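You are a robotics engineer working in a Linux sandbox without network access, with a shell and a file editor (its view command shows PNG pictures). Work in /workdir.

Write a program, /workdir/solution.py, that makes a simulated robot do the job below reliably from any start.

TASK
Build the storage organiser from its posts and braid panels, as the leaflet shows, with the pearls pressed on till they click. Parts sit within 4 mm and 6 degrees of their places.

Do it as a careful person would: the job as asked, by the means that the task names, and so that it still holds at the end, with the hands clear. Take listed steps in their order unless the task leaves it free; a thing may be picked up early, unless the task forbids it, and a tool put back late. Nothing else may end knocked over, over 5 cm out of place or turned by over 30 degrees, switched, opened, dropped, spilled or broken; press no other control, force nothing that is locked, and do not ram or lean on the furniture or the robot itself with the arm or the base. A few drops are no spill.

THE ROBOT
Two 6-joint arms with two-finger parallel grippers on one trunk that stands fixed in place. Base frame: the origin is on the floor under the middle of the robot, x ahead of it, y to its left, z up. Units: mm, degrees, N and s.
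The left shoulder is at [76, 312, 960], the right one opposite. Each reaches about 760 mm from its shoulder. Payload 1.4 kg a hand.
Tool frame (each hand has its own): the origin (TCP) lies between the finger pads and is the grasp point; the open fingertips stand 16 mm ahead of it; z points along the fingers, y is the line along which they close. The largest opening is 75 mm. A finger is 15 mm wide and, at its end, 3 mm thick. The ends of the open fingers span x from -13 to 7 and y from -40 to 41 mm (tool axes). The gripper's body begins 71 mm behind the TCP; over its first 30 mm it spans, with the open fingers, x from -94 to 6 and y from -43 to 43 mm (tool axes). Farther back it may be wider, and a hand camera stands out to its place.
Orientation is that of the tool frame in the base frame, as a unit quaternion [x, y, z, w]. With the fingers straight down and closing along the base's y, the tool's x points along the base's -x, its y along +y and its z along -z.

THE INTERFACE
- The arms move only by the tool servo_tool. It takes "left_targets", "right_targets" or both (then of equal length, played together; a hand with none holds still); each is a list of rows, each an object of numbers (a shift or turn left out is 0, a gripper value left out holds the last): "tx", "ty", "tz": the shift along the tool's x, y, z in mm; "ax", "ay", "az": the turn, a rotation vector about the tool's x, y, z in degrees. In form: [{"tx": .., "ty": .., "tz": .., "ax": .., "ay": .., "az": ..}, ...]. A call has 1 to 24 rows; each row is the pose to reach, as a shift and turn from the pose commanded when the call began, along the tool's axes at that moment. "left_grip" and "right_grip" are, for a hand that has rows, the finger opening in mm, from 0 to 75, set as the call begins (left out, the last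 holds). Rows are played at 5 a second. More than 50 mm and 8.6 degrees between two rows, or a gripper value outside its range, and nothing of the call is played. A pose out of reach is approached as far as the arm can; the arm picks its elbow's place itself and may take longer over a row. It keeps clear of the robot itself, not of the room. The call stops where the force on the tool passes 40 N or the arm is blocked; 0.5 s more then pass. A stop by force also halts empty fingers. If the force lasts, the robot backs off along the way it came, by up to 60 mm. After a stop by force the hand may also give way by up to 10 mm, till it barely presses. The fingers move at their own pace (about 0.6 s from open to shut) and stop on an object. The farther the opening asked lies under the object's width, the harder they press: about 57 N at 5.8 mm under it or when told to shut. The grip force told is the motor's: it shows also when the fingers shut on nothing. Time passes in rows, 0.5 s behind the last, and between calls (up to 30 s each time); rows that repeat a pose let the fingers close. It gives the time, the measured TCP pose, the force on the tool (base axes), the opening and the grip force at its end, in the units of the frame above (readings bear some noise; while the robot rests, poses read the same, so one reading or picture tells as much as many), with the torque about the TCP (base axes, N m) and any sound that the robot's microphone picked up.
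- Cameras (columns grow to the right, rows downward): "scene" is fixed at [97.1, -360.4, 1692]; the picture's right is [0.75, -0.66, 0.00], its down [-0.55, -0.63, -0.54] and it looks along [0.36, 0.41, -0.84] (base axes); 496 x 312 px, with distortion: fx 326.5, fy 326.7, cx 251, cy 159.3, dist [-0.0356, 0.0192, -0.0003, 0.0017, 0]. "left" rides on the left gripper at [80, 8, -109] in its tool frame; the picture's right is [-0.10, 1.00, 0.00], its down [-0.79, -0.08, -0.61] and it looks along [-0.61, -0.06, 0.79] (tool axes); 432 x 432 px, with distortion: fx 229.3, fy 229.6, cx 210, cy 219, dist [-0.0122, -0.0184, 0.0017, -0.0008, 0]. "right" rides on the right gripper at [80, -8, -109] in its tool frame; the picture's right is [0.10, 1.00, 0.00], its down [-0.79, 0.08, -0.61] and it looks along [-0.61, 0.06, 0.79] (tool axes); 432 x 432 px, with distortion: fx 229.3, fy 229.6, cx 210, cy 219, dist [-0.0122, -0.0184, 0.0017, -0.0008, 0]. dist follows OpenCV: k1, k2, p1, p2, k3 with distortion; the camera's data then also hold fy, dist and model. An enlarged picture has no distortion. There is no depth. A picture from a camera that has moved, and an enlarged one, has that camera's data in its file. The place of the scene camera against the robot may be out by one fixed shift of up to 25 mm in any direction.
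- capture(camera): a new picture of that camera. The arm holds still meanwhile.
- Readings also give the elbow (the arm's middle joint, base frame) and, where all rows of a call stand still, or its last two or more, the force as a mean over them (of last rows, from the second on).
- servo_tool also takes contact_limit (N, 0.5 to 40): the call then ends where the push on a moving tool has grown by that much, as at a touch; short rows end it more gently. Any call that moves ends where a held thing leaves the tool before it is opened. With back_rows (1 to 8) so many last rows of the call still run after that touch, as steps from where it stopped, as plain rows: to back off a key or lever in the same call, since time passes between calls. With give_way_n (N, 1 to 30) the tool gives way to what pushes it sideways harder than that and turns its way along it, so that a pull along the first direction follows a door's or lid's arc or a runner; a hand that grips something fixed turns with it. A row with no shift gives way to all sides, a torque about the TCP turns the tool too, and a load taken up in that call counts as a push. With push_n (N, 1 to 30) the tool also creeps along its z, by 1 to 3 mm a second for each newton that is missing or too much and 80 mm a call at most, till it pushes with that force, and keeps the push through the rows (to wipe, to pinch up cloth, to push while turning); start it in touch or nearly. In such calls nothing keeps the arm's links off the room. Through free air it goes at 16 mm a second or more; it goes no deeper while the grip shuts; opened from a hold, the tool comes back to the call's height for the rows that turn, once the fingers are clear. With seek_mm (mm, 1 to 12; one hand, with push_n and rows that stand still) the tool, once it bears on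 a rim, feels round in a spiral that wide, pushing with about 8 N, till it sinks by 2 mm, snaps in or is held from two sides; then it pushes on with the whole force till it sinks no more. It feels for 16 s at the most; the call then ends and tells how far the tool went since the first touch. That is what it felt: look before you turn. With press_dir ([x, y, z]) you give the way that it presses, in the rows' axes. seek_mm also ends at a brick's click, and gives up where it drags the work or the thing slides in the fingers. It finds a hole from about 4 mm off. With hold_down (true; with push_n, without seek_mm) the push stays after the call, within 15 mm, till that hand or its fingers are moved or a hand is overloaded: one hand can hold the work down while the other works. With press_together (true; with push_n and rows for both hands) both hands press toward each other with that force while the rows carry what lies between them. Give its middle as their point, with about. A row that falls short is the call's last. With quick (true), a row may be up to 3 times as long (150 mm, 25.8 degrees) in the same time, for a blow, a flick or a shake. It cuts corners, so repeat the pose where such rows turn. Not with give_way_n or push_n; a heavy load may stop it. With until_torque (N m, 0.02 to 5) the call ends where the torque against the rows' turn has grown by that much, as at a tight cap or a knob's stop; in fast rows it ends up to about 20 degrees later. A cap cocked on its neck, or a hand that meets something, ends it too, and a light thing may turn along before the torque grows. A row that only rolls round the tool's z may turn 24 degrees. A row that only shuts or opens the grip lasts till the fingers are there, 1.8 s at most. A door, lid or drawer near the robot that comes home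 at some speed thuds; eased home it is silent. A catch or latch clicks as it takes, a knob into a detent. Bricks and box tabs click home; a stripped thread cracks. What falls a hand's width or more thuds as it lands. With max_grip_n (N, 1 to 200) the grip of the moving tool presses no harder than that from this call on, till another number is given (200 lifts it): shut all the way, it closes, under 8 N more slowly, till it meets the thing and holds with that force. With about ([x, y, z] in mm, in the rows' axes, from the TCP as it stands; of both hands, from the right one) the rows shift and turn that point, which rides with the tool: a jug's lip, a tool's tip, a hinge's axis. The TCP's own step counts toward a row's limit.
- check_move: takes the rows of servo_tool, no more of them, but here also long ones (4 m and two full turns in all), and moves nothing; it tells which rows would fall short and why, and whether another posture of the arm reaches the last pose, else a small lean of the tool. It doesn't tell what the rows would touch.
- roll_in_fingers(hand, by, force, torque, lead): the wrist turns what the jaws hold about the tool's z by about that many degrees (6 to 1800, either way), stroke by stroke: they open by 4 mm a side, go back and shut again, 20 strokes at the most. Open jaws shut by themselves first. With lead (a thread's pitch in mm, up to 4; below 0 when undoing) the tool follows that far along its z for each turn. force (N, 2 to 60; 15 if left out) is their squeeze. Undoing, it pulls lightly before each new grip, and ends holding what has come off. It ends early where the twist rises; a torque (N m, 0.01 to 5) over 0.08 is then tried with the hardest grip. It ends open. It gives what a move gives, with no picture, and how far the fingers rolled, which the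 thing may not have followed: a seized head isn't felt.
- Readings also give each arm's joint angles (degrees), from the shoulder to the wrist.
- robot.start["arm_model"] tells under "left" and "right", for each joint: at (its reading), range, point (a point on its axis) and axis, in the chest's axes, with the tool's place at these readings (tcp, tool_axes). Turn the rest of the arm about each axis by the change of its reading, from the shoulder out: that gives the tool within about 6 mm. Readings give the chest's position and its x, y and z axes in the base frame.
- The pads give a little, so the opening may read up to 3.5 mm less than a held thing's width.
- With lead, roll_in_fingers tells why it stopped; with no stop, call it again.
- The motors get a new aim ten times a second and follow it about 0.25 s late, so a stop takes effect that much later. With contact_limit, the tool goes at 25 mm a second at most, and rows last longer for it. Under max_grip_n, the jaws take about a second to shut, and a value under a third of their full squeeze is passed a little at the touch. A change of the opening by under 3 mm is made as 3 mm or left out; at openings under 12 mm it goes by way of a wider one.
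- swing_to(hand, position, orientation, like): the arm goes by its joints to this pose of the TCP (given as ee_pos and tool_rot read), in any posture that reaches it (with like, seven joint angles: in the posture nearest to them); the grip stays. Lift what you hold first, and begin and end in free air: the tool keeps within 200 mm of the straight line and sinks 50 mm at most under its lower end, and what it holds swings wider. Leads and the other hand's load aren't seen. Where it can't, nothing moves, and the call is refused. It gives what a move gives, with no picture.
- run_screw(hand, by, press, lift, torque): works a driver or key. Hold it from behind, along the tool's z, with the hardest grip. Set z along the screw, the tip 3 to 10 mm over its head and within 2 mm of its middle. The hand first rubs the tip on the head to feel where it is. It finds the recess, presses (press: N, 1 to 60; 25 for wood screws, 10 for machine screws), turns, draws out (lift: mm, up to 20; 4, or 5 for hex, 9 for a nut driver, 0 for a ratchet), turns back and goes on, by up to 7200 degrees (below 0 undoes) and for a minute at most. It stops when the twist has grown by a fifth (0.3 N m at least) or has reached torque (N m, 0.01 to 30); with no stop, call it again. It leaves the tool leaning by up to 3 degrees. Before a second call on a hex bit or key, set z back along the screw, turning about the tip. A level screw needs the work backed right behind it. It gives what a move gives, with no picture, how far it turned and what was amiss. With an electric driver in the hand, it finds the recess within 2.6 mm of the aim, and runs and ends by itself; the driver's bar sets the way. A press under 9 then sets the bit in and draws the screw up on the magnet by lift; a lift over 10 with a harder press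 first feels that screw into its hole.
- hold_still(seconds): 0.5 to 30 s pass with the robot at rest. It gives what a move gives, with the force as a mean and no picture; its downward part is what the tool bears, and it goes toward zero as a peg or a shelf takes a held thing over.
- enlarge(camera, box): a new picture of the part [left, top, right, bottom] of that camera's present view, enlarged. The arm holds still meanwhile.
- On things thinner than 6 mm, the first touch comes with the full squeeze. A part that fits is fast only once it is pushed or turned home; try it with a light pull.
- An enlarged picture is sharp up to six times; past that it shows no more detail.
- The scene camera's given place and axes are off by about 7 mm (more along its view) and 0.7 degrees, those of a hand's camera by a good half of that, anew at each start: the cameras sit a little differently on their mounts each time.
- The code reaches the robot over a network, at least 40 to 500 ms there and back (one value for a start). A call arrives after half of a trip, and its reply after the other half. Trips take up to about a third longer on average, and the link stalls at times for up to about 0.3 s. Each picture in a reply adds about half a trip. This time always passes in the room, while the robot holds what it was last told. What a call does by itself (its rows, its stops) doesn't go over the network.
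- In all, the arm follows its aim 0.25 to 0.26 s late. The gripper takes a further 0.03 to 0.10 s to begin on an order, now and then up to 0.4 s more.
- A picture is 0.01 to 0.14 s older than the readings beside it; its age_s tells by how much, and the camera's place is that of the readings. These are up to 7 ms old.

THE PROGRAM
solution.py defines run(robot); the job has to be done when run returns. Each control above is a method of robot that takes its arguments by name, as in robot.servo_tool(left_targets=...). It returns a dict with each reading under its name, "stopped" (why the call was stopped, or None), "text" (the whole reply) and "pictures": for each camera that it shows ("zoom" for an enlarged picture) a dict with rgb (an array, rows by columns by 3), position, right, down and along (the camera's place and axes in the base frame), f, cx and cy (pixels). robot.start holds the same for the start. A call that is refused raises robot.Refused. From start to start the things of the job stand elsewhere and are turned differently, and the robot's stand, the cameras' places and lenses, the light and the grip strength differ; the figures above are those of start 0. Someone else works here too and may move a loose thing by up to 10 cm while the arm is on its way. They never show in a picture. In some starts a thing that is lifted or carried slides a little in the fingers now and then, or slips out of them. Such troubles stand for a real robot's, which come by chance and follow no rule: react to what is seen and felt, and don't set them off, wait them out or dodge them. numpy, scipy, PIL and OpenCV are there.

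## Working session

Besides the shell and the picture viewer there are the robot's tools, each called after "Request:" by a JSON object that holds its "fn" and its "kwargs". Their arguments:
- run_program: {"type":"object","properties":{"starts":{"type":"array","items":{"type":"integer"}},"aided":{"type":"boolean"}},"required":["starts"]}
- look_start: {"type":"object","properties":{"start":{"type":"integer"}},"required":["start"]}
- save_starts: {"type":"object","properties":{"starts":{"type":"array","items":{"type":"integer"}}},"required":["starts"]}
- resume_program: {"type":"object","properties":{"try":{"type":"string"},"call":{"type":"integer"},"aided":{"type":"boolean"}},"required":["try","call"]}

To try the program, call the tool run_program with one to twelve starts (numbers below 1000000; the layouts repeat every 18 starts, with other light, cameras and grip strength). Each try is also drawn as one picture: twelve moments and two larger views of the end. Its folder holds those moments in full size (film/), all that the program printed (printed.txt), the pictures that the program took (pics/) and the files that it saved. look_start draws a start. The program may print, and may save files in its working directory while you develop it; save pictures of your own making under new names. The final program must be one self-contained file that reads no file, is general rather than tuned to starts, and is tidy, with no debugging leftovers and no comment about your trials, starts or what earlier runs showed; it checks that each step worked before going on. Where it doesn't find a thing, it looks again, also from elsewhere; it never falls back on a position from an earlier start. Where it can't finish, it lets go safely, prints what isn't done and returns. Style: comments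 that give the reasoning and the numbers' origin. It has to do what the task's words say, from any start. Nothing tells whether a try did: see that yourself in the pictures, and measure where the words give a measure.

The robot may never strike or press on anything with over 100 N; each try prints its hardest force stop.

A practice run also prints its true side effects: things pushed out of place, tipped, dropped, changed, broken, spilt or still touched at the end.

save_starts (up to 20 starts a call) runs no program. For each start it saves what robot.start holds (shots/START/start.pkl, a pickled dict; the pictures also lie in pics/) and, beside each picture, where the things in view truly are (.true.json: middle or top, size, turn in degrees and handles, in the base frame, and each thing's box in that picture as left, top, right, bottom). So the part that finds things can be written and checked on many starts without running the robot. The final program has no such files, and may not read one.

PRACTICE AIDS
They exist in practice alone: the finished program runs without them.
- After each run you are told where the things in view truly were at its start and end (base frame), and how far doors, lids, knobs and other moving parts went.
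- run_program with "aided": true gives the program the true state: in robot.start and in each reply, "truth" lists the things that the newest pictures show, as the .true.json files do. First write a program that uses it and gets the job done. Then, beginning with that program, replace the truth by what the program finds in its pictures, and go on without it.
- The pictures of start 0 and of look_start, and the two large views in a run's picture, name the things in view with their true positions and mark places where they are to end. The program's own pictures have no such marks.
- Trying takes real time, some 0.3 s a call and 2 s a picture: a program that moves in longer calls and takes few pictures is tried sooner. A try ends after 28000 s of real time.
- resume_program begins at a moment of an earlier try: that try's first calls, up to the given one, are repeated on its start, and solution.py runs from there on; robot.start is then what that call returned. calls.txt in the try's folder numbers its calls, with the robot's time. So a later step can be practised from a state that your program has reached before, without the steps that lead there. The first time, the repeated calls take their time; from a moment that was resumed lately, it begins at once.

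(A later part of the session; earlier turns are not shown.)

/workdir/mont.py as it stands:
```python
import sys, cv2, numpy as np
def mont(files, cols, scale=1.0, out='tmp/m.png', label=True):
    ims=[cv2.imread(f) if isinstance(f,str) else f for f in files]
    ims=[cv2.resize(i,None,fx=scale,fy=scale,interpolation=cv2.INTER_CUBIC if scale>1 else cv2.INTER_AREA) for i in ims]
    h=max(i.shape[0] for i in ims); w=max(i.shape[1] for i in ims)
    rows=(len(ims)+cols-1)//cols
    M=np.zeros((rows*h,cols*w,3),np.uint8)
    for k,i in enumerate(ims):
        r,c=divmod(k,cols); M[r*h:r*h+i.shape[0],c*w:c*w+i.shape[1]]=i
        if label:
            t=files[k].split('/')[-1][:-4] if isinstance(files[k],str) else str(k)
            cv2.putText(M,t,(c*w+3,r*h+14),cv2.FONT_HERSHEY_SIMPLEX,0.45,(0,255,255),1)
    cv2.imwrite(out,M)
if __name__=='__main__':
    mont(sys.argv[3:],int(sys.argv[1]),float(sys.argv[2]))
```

View /workdir/tmp/m.png

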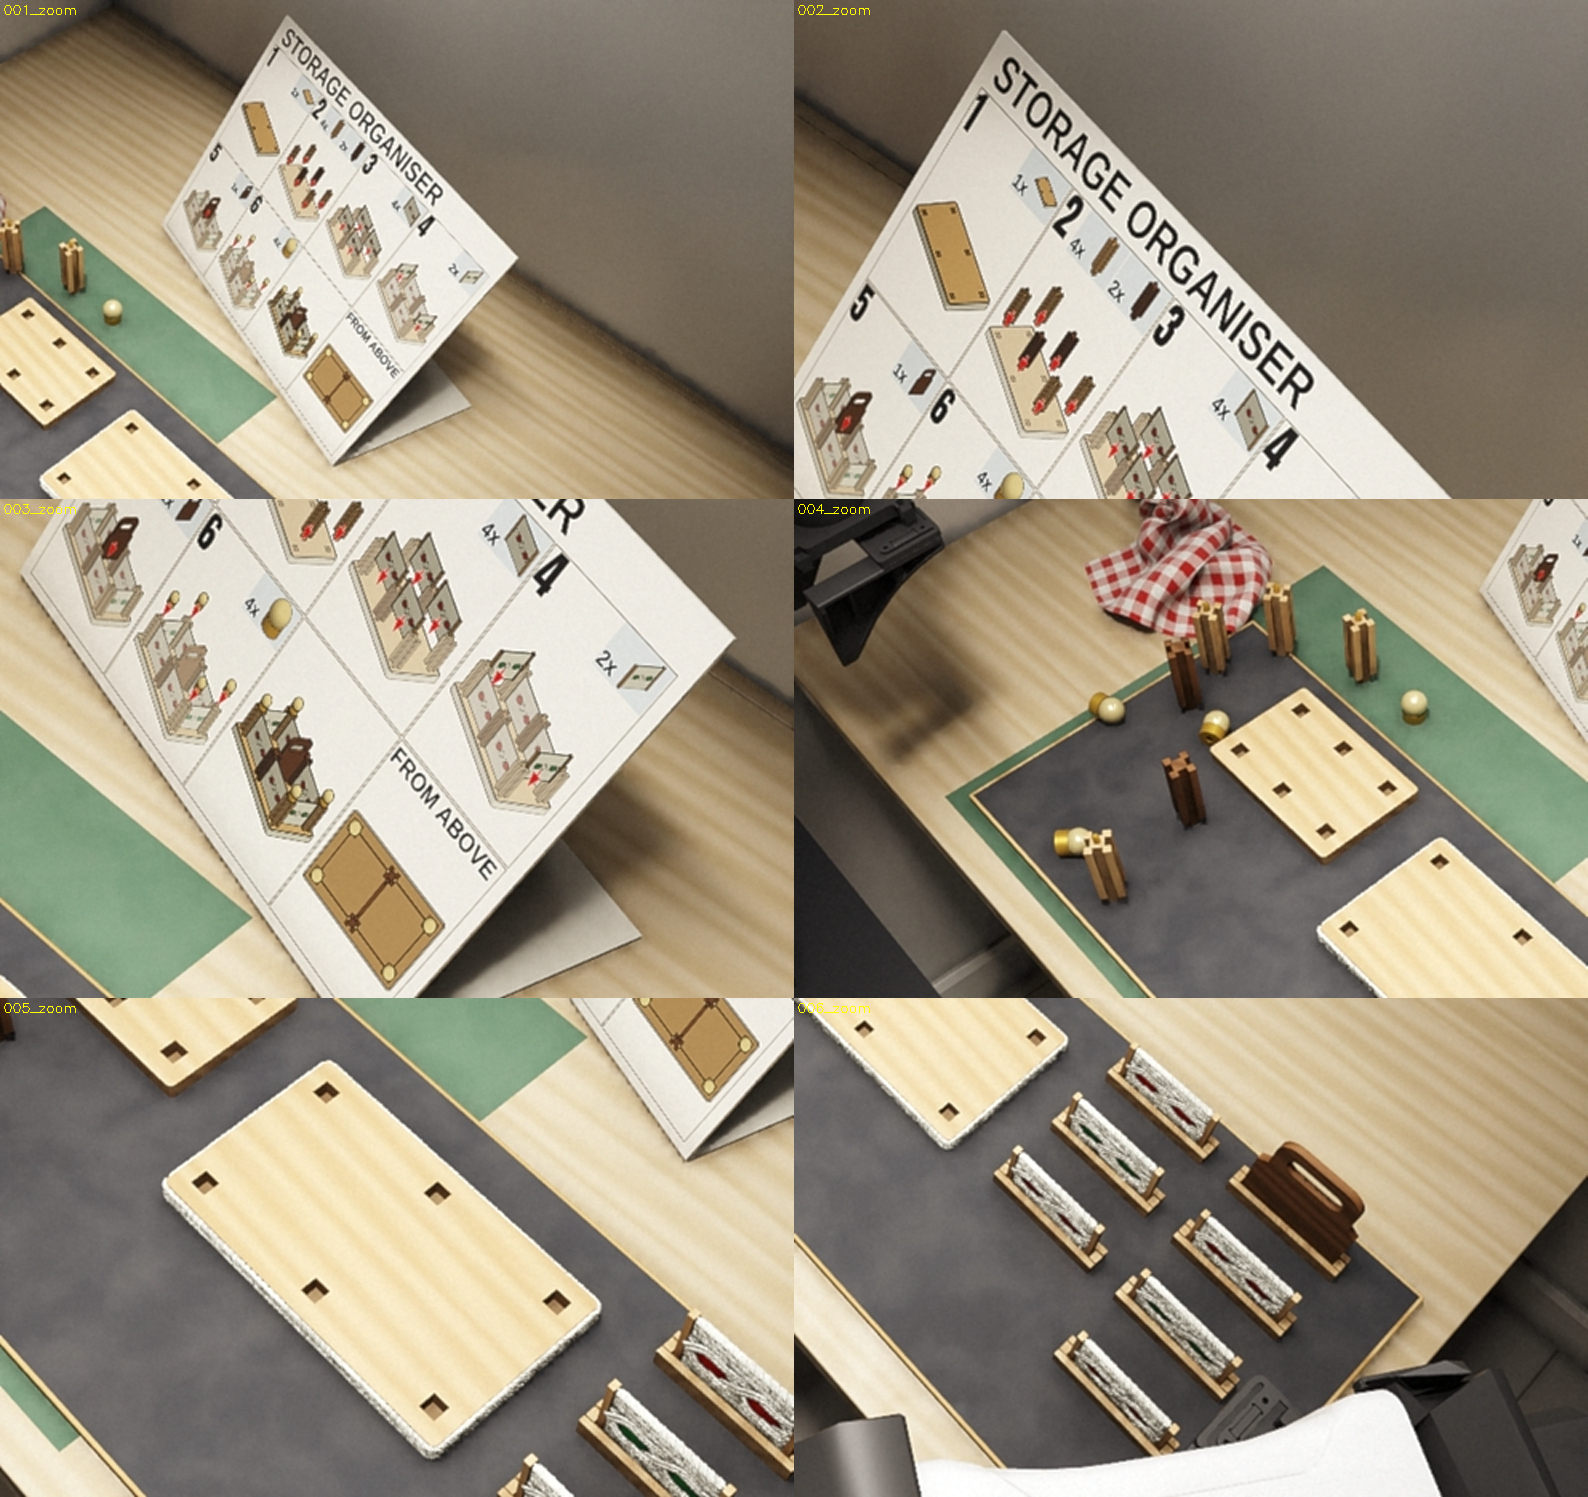

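```bash
cd /workdir; python3 - <<'E'
from mont import mont
mont([f'shots/{i}/pics/000_scene.png' for i in range(9)],3,1.25,'tmp/m.png',label=False)
mont([f'shots/{i}/pics/000_scene.png' for i in range(9,18)],3,1.25,'tmp/m2.png',label=False)
import json
for i in range(18):
    d={}
    for c in ['scene','left','right']:
        for t in json.load(open(f'shots/{i}/pics/000_{c}.true.json'))['things']:
            d[(t['name'],tuple(t['centre']))]=t
    print('== start',i)
    for k in sorted(d):
        t=d[k]; print('  ',t['name'][:12],[int(x) for x in t['centre']],'yaw',t['yaw'],'tilt',t['tilt'], t['size'] if 'base' in t['name'] else '', t['foot_top_z'][0])
E
```

```text
== start 0
   braid panel [385, -335, 780] yaw -90.0 tilt 0  749.0
   braid panel [450, -335, 780] yaw -90.0 tilt 0  749.0
   braid panel [450, -210, 780] yaw -90.0 tilt 0  749.0
   braid panel [515, -335, 780] yaw -90.0 tilt 0  749.0
   braid panel [515, -210, 780] yaw -90.0 tilt 0  749.0
   braid panel [580, -210, 780] yaw -90.0 tilt 0  749.0
   corner post [331, 265, 792] yaw 146.0 tilt 0  749.0
   corner post [550, 411, 792] yaw 36.0 tilt 0  749.0
   corner post [611, 387, 792] yaw 40.0 tilt 0  749.0
   corner post [649, 318, 783] yaw -102.0 tilt 0  740.0
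   dark post [426, 285, 788] yaw -13.0 tilt 0  749.0
   dark post [504, 392, 788] yaw -25.0 tilt 0  749.0
   handle divid [580, -335, 803] yaw -90.0 tilt 0  749.0
   organiser ba [500, 0, 757] yaw -90.0 tilt 0 [241.0, 141.0, 16.0] 749.0
   pearl finial [441, 429, 761] yaw 15.0 tilt 87  748.0
   pearl finial [501, 348, 761] yaw 123.0 tilt 88  748.0
== start 1
   braid panel [385, -235, 780] yaw -90.0 tilt 0  749.0
   braid panel [450, -235, 780] yaw -90.0 tilt 0  749.0
   braid panel [450, -110, 780] yaw -90.0 tilt 0  749.0
   braid panel [515, -235, 780] yaw -90.0 tilt 0  749.0
   braid panel [515, -110, 780] yaw -90.0 tilt 0  749.0
   braid panel [580, -110, 780] yaw -90.0 tilt 0  749.0
   corner post [329, 387, 792] yaw -52.0 tilt 0  749.0
   corner post [355, 477, 792] yaw 177.0 tilt 0  749.0
   corner post [395, 417, 792] yaw -24.0 tilt 0  749.0
   corner post [635, 345, 783] yaw 62.0 tilt 0  740.0
   dark post [369, 255, 788] yaw -157.0 tilt 0  749.0
   dark post [660, 395, 779] yaw 23.0 tilt 0  740.0
   handle divid [580, -235, 803] yaw -90.0 tilt 0  749.0
   organiser ba [500, 100, 757] yaw -90.0 tilt 0 [241.0, 141.0, 16.0] 749.0
   pearl finial [317, 319, 761] yaw 75.0 tilt 88  748.0
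   pearl finial [657, 438, 752] yaw 155.0 tilt 87  739.0
== start 2
   braid panel [435, -335, 780] yaw -90.0 tilt 0  749.0
   braid panel [500, -335, 780] yaw -90.0 tilt 0  749.0
   braid panel [500, -210, 780] yaw -90.0 tilt 0  749.0
   braid panel [565, -335, 780] yaw -90.0 tilt 0  749.0
   braid panel [565, -210, 780] yaw -90.0 tilt 0  749.0
   braid panel [630, -210, 780] yaw -90.0 tilt 0  749.0
   corner post [353, 165, 792] yaw -109.0 tilt 0  749.0
   corner post [474, 235, 792] yaw -45.0 tilt 0  749.0
   corner post [495, 336, 792] yaw -43.0 tilt 0  749.0
   corner post [598, 406, 792] yaw -11.0 tilt 0  749.0
   dark post [392, 205, 788] yaw -178.0 tilt 0  749.0
   dark post [489, 159, 788] yaw -137.0 tilt 0  749.0
   handle divid [630, -335, 803] yaw -90.0 tilt 0  749.0
   organiser ba [550, 0, 757] yaw -90.0 tilt 0 [241.0, 141.0, 16.0] 749.0
   pearl finial [358, 303, 761] yaw -14.0 tilt 88  748.0
   pearl finial [400, 289, 761] yaw 8.0 tilt 88  748.0
== start 3
   braid panel [435, -235, 780] yaw -90.0 tilt 0  749.0
   braid panel [500, -235, 780] yaw -90.0 tilt 0  749.0
   braid panel [500, -110, 780] yaw -90.0 tilt 0  749.0
   braid panel [565, -235, 780] yaw -90.0 tilt 0  749.0
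   braid panel [565, -110, 780] yaw -90.0 tilt 0  749.0
   braid panel [630, -110, 780] yaw -90.0 tilt 0  749.0
   corner post [405, 503, 792] yaw -71.0 tilt 0  749.0
   corner post [505, 359, 792] yaw 12.0 tilt 0  749.0
   corner post [542, 481, 792] yaw 158.0 tilt 0  749.0
   corner post [699, 406, 783] yaw -164.0 tilt 0  740.0
   dark post [378, 310, 788] yaw -105.0 tilt 0  749.0
   dark post [454, 321, 788] yaw -81.0 tilt 0  749.0
   handle divid [630, -235, 803] yaw -90.0 tilt 0  749.0
   organiser ba [550, 100, 757] yaw -90.0 tilt 0 [241.0, 141.0, 16.0] 749.0
   pearl finial [412, 455, 761] yaw 151.0 tilt 88  748.0
   pearl finial [465, 484, 761] yaw -101.0 tilt 88  748.0
== start 4
   braid panel [385, -235, 780] yaw -90.0 tilt 0  749.0
   braid panel [450, -235, 780] yaw -90.0 tilt 0  749.0
   braid panel [450, -110, 780] yaw -90.0 tilt 0  749.0
   braid panel [515, -235, 780] yaw -90.0 tilt 0  749.0
   braid panel [515, -110, 780] yaw -90.0 tilt 0  749.0
   braid panel [580, -110, 780] yaw -90.0 tilt 0  749.0
   corner post [371, 458, 792] yaw 79.0 tilt 0  749.0
   corner post [386, 199, 792] yaw 54.0 tilt 0  749.0
   corner post [482, 487, 792] yaw 49.0 tilt 0  749.0
   corner post [672, 388, 751] yaw -140.0 tilt 90  740.0
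   dark post [367, 503, 788] yaw -141.0 tilt 0  749.0
   dark post [698, 459, 751] yaw 113.0 tilt 90  740.0
   handle divid [580, -235, 803] yaw -90.0 tilt 0  749.0
   organiser ba [500, 100, 757] yaw -90.0 tilt 0 [241.0, 141.0, 16.0] 749.0
   pearl finial [302, 329, 761] yaw -178.0 tilt 88  748.0
   pearl finial [399, 267, 761] yaw -122.0 tilt 88  748.0
== start 5
   braid panel [382, -238, 780] yaw -91.0 tilt 0  749.0
   braid panel [447, -239, 780] yaw -91.0 tilt 0  749.0
   braid panel [449, -114, 780] yaw -91.0 tilt 0  749.0
   braid panel [512, -239, 780] yaw -91.0 tilt 0  749.0
   braid panel [514, -114, 780] yaw -91.0 tilt 0  749.0
   braid panel [579, -115, 780] yaw -91.0 tilt 0  749.0
   corner post [330, 199, 792] yaw -152.0 tilt 0  749.0
   corner post [355, 461, 792] yaw -41.0 tilt 0  749.0
   corner post [452, 491, 792] yaw 157.0 tilt 0  749.0
   corner post [504, 480, 792] yaw -71.0 tilt 0  749.0
   dark post [374, 196, 788] yaw -47.0 tilt 0  749.0
   dark post [397, 322, 788] yaw -132.0 tilt 0  749.0
   handle divid [577, -240, 803] yaw -91.0 tilt 0  749.0
   organiser ba [501, 96, 757] yaw -91.0 tilt 0 [241.0, 141.0, 16.0] 749.0
   pearl finial [566, 490, 761] yaw -86.0 tilt 88  748.0
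   pearl finial [657, 480, 752] yaw 146.0 tilt 88  735.0
== start 6
   braid panel [435, -285, 780] yaw -90.0 tilt 0  749.0
   braid panel [500, -285, 780] yaw -90.0 tilt 0  749.0
   braid panel [500, -160, 780] yaw -90.0 tilt 0  749.0
   braid panel [565, -285, 780] yaw -90.0 tilt 0  749.0
   braid panel [565, -160, 780] yaw -90.0 tilt 0  749.0
   braid panel [630, -160, 780] yaw -90.0 tilt 0  749.0
   corner post [360, 262, 792] yaw 86.0 tilt 0  749.0
   corner post [379, 415, 792] yaw -33.0 tilt 0  749.0
   corner post [468, 302, 792] yaw 130.0 tilt 0  749.0
   corner post [679, 304, 783] yaw 10.0 tilt 0  740.0
   dark post [490, 206, 788] yaw 12.0 tilt 0  749.0
   dark post [590, 443, 788] yaw -85.0 tilt 0  749.0
   handle divid [630, -285, 803] yaw -90.0 tilt 0  749.0
   organiser ba [550, 50, 757] yaw -90.0 tilt 0 [241.0, 141.0, 16.0] 749.0
   pearl finial [349, 182, 761] yaw -17.0 tilt 88  748.0
   pearl finial [426, 317, 761] yaw 95.0 tilt 88  748.0
== start 7
   braid panel [285, -385, 780] yaw -90.0 tilt 0  749.0
   braid panel [350, -385, 780] yaw -90.0 tilt 0  749.0
   braid panel [350, -260, 780] yaw -90.0 tilt 0  749.0
   braid panel [415, -385, 780] yaw -90.0 tilt 0  749.0
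   braid panel [415, -260, 780] yaw -90.0 tilt 0  749.0
   braid panel [480, -260, 780] yaw -90.0 tilt 0  749.0
   corner post [246, 226, 792] yaw -122.0 tilt 0  749.0
   corner post [340, 109, 792] yaw 13.0 tilt 0  749.0
   corner post [565, 239, 783] yaw 129.0 tilt 0  740.0
   corner post [573, 341, 751] yaw 111.0 tilt 90  740.0
   dark post [318, 178, 788] yaw 119.0 tilt 0  749.0
   dark post [411, 338, 788] yaw -4.0 tilt 0  749.0
   handle divid [480, -385, 803] yaw -90.0 tilt 0  749.0
   organiser ba [400, -50, 757] yaw -90.0 tilt 0 [241.0, 141.0, 16.0] 749.0
   pearl finial [277, 306, 761] yaw -117.0 tilt 88  748.0
   pearl finial [514, 191, 761] yaw -7.0 tilt 88  748.0
== start 8
   braid panel [385, -285, 780] yaw -90.0 tilt 0  749.0
   braid panel [450, -285, 780] yaw -90.0 tilt 0  749.0
   braid panel [450, -160, 780] yaw -90.0 tilt 0  749.0
   braid panel [515, -285, 780] yaw -90.0 tilt 0  749.0
   braid panel [515, -160, 780] yaw -90.0 tilt 0  749.0
   braid panel [580, -160, 780] yaw -90.0 tilt 0  749.0
   corner post [326, 151, 792] yaw -96.0 tilt 0  749.0
   corner post [400, 387, 792] yaw 95.0 tilt 0  749.0
   corner post [451, 444, 792] yaw -8.0 tilt 0  749.0
   corner post [597, 453, 792] yaw 90.0 tilt 0  749.0
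   dark post [409, 244, 788] yaw 170.0 tilt 0  749.0
   dark post [531, 416, 788] yaw -155.0 tilt 0  749.0
   handle divid [580, -285, 803] yaw -90.0 tilt 0  749.0
   organiser ba [500, 50, 757] yaw -90.0 tilt 0 [241.0, 141.0, 16.0] 749.0
   pearl finial [342, 336, 761] yaw 119.0 tilt 88  748.0
   pearl finial [396, 105, 761] yaw -52.0 tilt 88  748.0
== start 9
   braid panel [328, -386, 780] yaw -91.0 tilt 0  749.0
   braid panel [393, -387, 780] yaw -91.0 tilt 0  749.0
   braid panel [395, -263, 780] yaw -91.0 tilt 0  749.0
   braid panel [458, -389, 780] yaw -91.0 tilt 0  749.0
   braid panel [460, -264, 780] yaw -91.0 tilt 0  749.0
   braid panel [525, -265, 780] yaw -91.0 tilt 0  749.0
   corner post [274, 203, 792] yaw 161.0 tilt 0  749.0
   corner post [369, 288, 792] yaw -105.0 tilt 0  749.0
   corner post [406, 148, 792] yaw 6.0 tilt 0  749.0
   corner post [407, 229, 792] yaw -48.0 tilt 0  749.0
   dark post [429, 339, 788] yaw -56.0 tilt 0  749.0
   dark post [603, 248, 779] yaw -151.0 tilt 0  740.0
   handle divid [523, -390, 803] yaw -91.0 tilt 0  749.0
   organiser ba [449, -53, 757] yaw -91.0 tilt 0 [241.0, 141.0, 16.0] 749.0
   pearl finial [280, 313, 761] yaw -134.0 tilt 88  748.0
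   pearl finial [294, 72, 761] yaw 9.0 tilt 88  748.0
== start 10
   braid panel [335, -385, 780] yaw -90.0 tilt 0  749.0
   braid panel [400, -385, 780] yaw -90.0 tilt 0  749.0
   braid panel [400, -260, 780] yaw -90.0 tilt 0  749.0
   braid panel [465, -385, 780] yaw -90.0 tilt 0  749.0
   braid panel [465, -260, 780] yaw -90.0 tilt 0  749.0
   braid panel [530, -260, 780] yaw -90.0 tilt 0  749.0
   corner post [262, 218, 792] yaw 28.0 tilt 0  749.0
   corner post [360, 225, 792] yaw 103.0 tilt 0  749.0
   corner post [417, 359, 792] yaw -85.0 tilt 0  749.0
   corner post [584, 263, 783] yaw 73.0 tilt 0  740.0
   dark post [323, 326, 788] yaw 103.0 tilt 0  749.0
   dark post [508, 334, 788] yaw 102.0 tilt 0  749.0
   handle divid [530, -385, 803] yaw -90.0 tilt 0  749.0
   organiser ba [450, -50, 757] yaw -90.0 tilt 0 [241.0, 141.0, 16.0] 749.0
   pearl finial [262, 159, 761] yaw -165.0 tilt 88  748.0
   pearl finial [309, -1, 761] yaw -131.0 tilt 88  748.0
== start 11
   braid panel [385, -235, 780] yaw -90.0 tilt 0  749.0
   braid panel [450, -235, 780] yaw -90.0 tilt 0  749.0
   braid panel [450, -110, 780] yaw -90.0 tilt 0  749.0
   braid panel [515, -235, 780] yaw -90.0 tilt 0  749.0
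   braid panel [515, -110, 780] yaw -90.0 tilt 0  749.0
   braid panel [580, -110, 780] yaw -90.0 tilt 0  749.0
   corner post [328, 388, 792] yaw 82.0 tilt 0  749.0
   corner post [339, 322, 792] yaw -47.0 tilt 0  749.0
   corner post [340, 270, 792] yaw -177.0 tilt 0  749.0
   corner post [580, 457, 792] yaw 19.0 tilt 0  749.0
   dark post [382, 228, 788] yaw -64.0 tilt 0  749.0
   dark post [655, 399, 779] yaw 112.0 tilt 0  740.0
   handle divid [580, -235, 803] yaw -90.0 tilt 0  749.0
   organiser ba [500, 100, 757] yaw -90.0 tilt 0 [241.0, 141.0, 16.0] 749.0
   pearl finial [339, 227, 761] yaw 144.0 tilt 88  748.0
   pearl finial [406, 285, 761] yaw 47.0 tilt 88  748.0
== start 12
   braid panel [385, -285, 780] yaw -90.0 tilt 0  749.0
   braid panel [450, -285, 780] yaw -90.0 tilt 0  749.0
   braid panel [450, -160, 780] yaw -90.0 tilt 0  749.0
   braid panel [515, -285, 780] yaw -90.0 tilt 0  749.0
   braid panel [515, -160, 780] yaw -90.0 tilt 0  749.0
   braid panel [580, -160, 780] yaw -90.0 tilt 0  749.0
   corner post [425, 430, 792] yaw -178.0 tilt 0  749.0
   corner post [437, 348, 792] yaw 12.0 tilt 0  749.0
   corner post [448, 244, 792] yaw 61.0 tilt 0  749.0
   corner post [662, 355, 783] yaw -102.0 tilt 0  740.0
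   dark post [318, 127, 788] yaw -78.0 tilt 0  749.0
   dark post [582, 450, 788] yaw -173.0 tilt 0  749.0
   handle divid [580, -285, 803] yaw -90.0 tilt 0  749.0
   organiser ba [500, 50, 757] yaw -90.0 tilt 0 [241.0, 141.0, 16.0] 749.0
   pearl finial [371, 158, 761] yaw 80.0 tilt 88  748.0
   pearl finial [372, 370, 761] yaw -35.0 tilt 88  748.0
== start 13
   braid panel [385, -285, 780] yaw -90.0 tilt 0  749.0
   braid panel [450, -285, 780] yaw -90.0 tilt 0  749.0
   braid panel [450, -160, 780] yaw -90.0 tilt 0  749.0
   braid panel [515, -285, 780] yaw -90.0 tilt 0  749.0
   braid panel [515, -160, 780] yaw -90.0 tilt 0  749.0
   braid panel [580, -160, 780] yaw -90.0 tilt 0  749.0
   corner post [358, 446, 792] yaw -16.0 tilt 0  749.0
   corner post [427, 250, 792] yaw 126.0 tilt 0  749.0
   corner post [531, 446, 792] yaw 150.0 tilt 0  749.0
   corner post [635, 348, 783] yaw 28.0 tilt 0  740.0
   dark post [326, 228, 788] yaw -106.0 tilt 0  749.0
   dark post [336, 127, 788] yaw 113.0 tilt 0  749.0
   handle divid [580, -285, 803] yaw -90.0 tilt 0  749.0
   organiser ba [500, 50, 757] yaw -90.0 tilt 0 [241.0, 141.0, 16.0] 749.0
   pearl finial [267, 105, 755] yaw 66.0 tilt 0  740.0
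   pearl finial [343, 347, 761] yaw -55.0 tilt 88  748.0
== start 14
   braid panel [385, -385, 780] yaw -90.0 tilt 0  749.0
   braid panel [450, -385, 780] yaw -90.0 tilt 0  749.0
   braid panel [450, -260, 780] yaw -90.0 tilt 0  749.0
   braid panel [515, -385, 780] yaw -90.0 tilt 0  749.0
   braid panel [515, -260, 780] yaw -90.0 tilt 0  749.0
   braid panel [580, -260, 780] yaw -90.0 tilt 0  749.0
   corner post [314, 201, 792] yaw 127.0 tilt 0  749.0
   corner post [346, 110, 792] yaw 65.0 tilt 0  749.0
   corner post [381, 180, 792] yaw 37.0 tilt 0  749.0
   corner post [630, 262, 783] yaw -23.0 tilt 0  740.0
   dark post [534, 313, 788] yaw 122.0 tilt 0  749.0
   dark post [606, -6, 788] yaw 98.0 tilt 0  749.0
   handle divid [580, -385, 803] yaw -90.0 tilt 0  749.0
   organiser ba [500, -50, 757] yaw -90.0 tilt 0 [241.0, 141.0, 16.0] 749.0
   pearl finial [328, 317, 761] yaw -154.0 tilt 88  748.0
   pearl finial [496, 356, 761] yaw 94.0 tilt 88  748.0
== start 15
   braid panel [435, -335, 780] yaw -90.0 tilt 0  749.0
   braid panel [500, -335, 780] yaw -90.0 tilt 0  749.0
   braid panel [500, -210, 780] yaw -90.0 tilt 0  749.0
   braid panel [565, -335, 780] yaw -90.0 tilt 0  749.0
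   braid panel [565, -210, 780] yaw -90.0 tilt 0  749.0
   braid panel [630, -210, 780] yaw -90.0 tilt 0  749.0
   corner post [377, 199, 792] yaw 27.0 tilt 0  749.0
   corner post [497, 374, 792] yaw -48.0 tilt 0  749.0
   corner post [691, 250, 783] yaw -116.0 tilt 0  740.0
   dark post [395, 151, 788] yaw -117.0 tilt 0  749.0
   dark post [494, 263, 788] yaw -66.0 tilt 0  749.0
   handle divid [630, -335, 803] yaw -90.0 tilt 0  749.0
   organiser ba [550, 0, 757] yaw -90.0 tilt 0 [241.0, 141.0, 16.0] 749.0
   pearl finial [416, 329, 761] yaw -74.0 tilt 88  748.0
   pearl finial [418, 53, 761] yaw 104.0 tilt 88  748.0
   pearl finial [505, 316, 761] yaw -9.0 tilt 88  748.0
== start 16
   braid panel [385, -285, 780] yaw -90.0 tilt 0  749.0
   braid panel [450, -285, 780] yaw -90.0 tilt 0  749.0
   braid panel [450, -160, 780] yaw -90.0 tilt 0  749.0
   braid panel [515, -285, 780] yaw -90.0 tilt 0  749.0
   braid panel [515, -160, 780] yaw -90.0 tilt 0  749.0
   braid panel [580, -160, 780] yaw -90.0 tilt 0  749.0
   corner post [340, 408, 792] yaw -42.0 tilt 0  749.0
   corner post [425, 396, 792] yaw -33.0 tilt 0  749.0
   corner post [450, 209, 792] yaw -127.0 tilt 0  749.0
   corner post [570, 420, 792] yaw 162.0 tilt 0  749.0
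   dark post [306, 360, 788] yaw 148.0 tilt 0  749.0
   dark post [675, 341, 779] yaw -21.0 tilt 0  740.0
   handle divid [580, -285, 803] yaw -90.0 tilt 0  749.0
   organiser ba [500, 50, 757] yaw -90.0 tilt 0 [241.0, 141.0, 16.0] 749.0
   pearl finial [252, 311, 752] yaw 155.0 tilt 87  734.0
   pearl finial [346, 115, 761] yaw 63.0 tilt 88  748.0
== start 17
   braid panel [385, -285, 780] yaw -90.0 tilt 0  749.0
   braid panel [450, -285, 780] yaw -90.0 tilt 0  749.0
   braid panel [450, -160, 780] yaw -90.0 tilt 0  749.0
   braid panel [515, -285, 780] yaw -90.0 tilt 0  749.0
   braid panel [515, -160, 780] yaw -90.0 tilt 0  749.0
   braid panel [580, -160, 780] yaw -90.0 tilt 0  749.0
   corner post [316, 314, 792] yaw -137.0 tilt 0  749.0
   corner post [385, 157, 792] yaw -143.0 tilt 0  749.0
   corner post [494, 411, 792] yaw -138.0 tilt 0  749.0
   corner post [661, 290, 783] yaw -12.0 tilt 0  740.0
   dark post [321, 362, 788] yaw 12.0 tilt 0  749.0
   dark post [379, 265, 788] yaw 38.0 tilt 0  749.0
   handle divid [580, -285, 803] yaw -90.0 tilt 0  749.0
   organiser ba [500, 50, 757] yaw -90.0 tilt 0 [241.0, 141.0, 16.0] 749.0
   pearl finial [457, 240, 761] yaw -32.0 tilt 88  748.0
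   pearl finial [567, 448, 761] yaw 57.0 tilt 88  748.0
```

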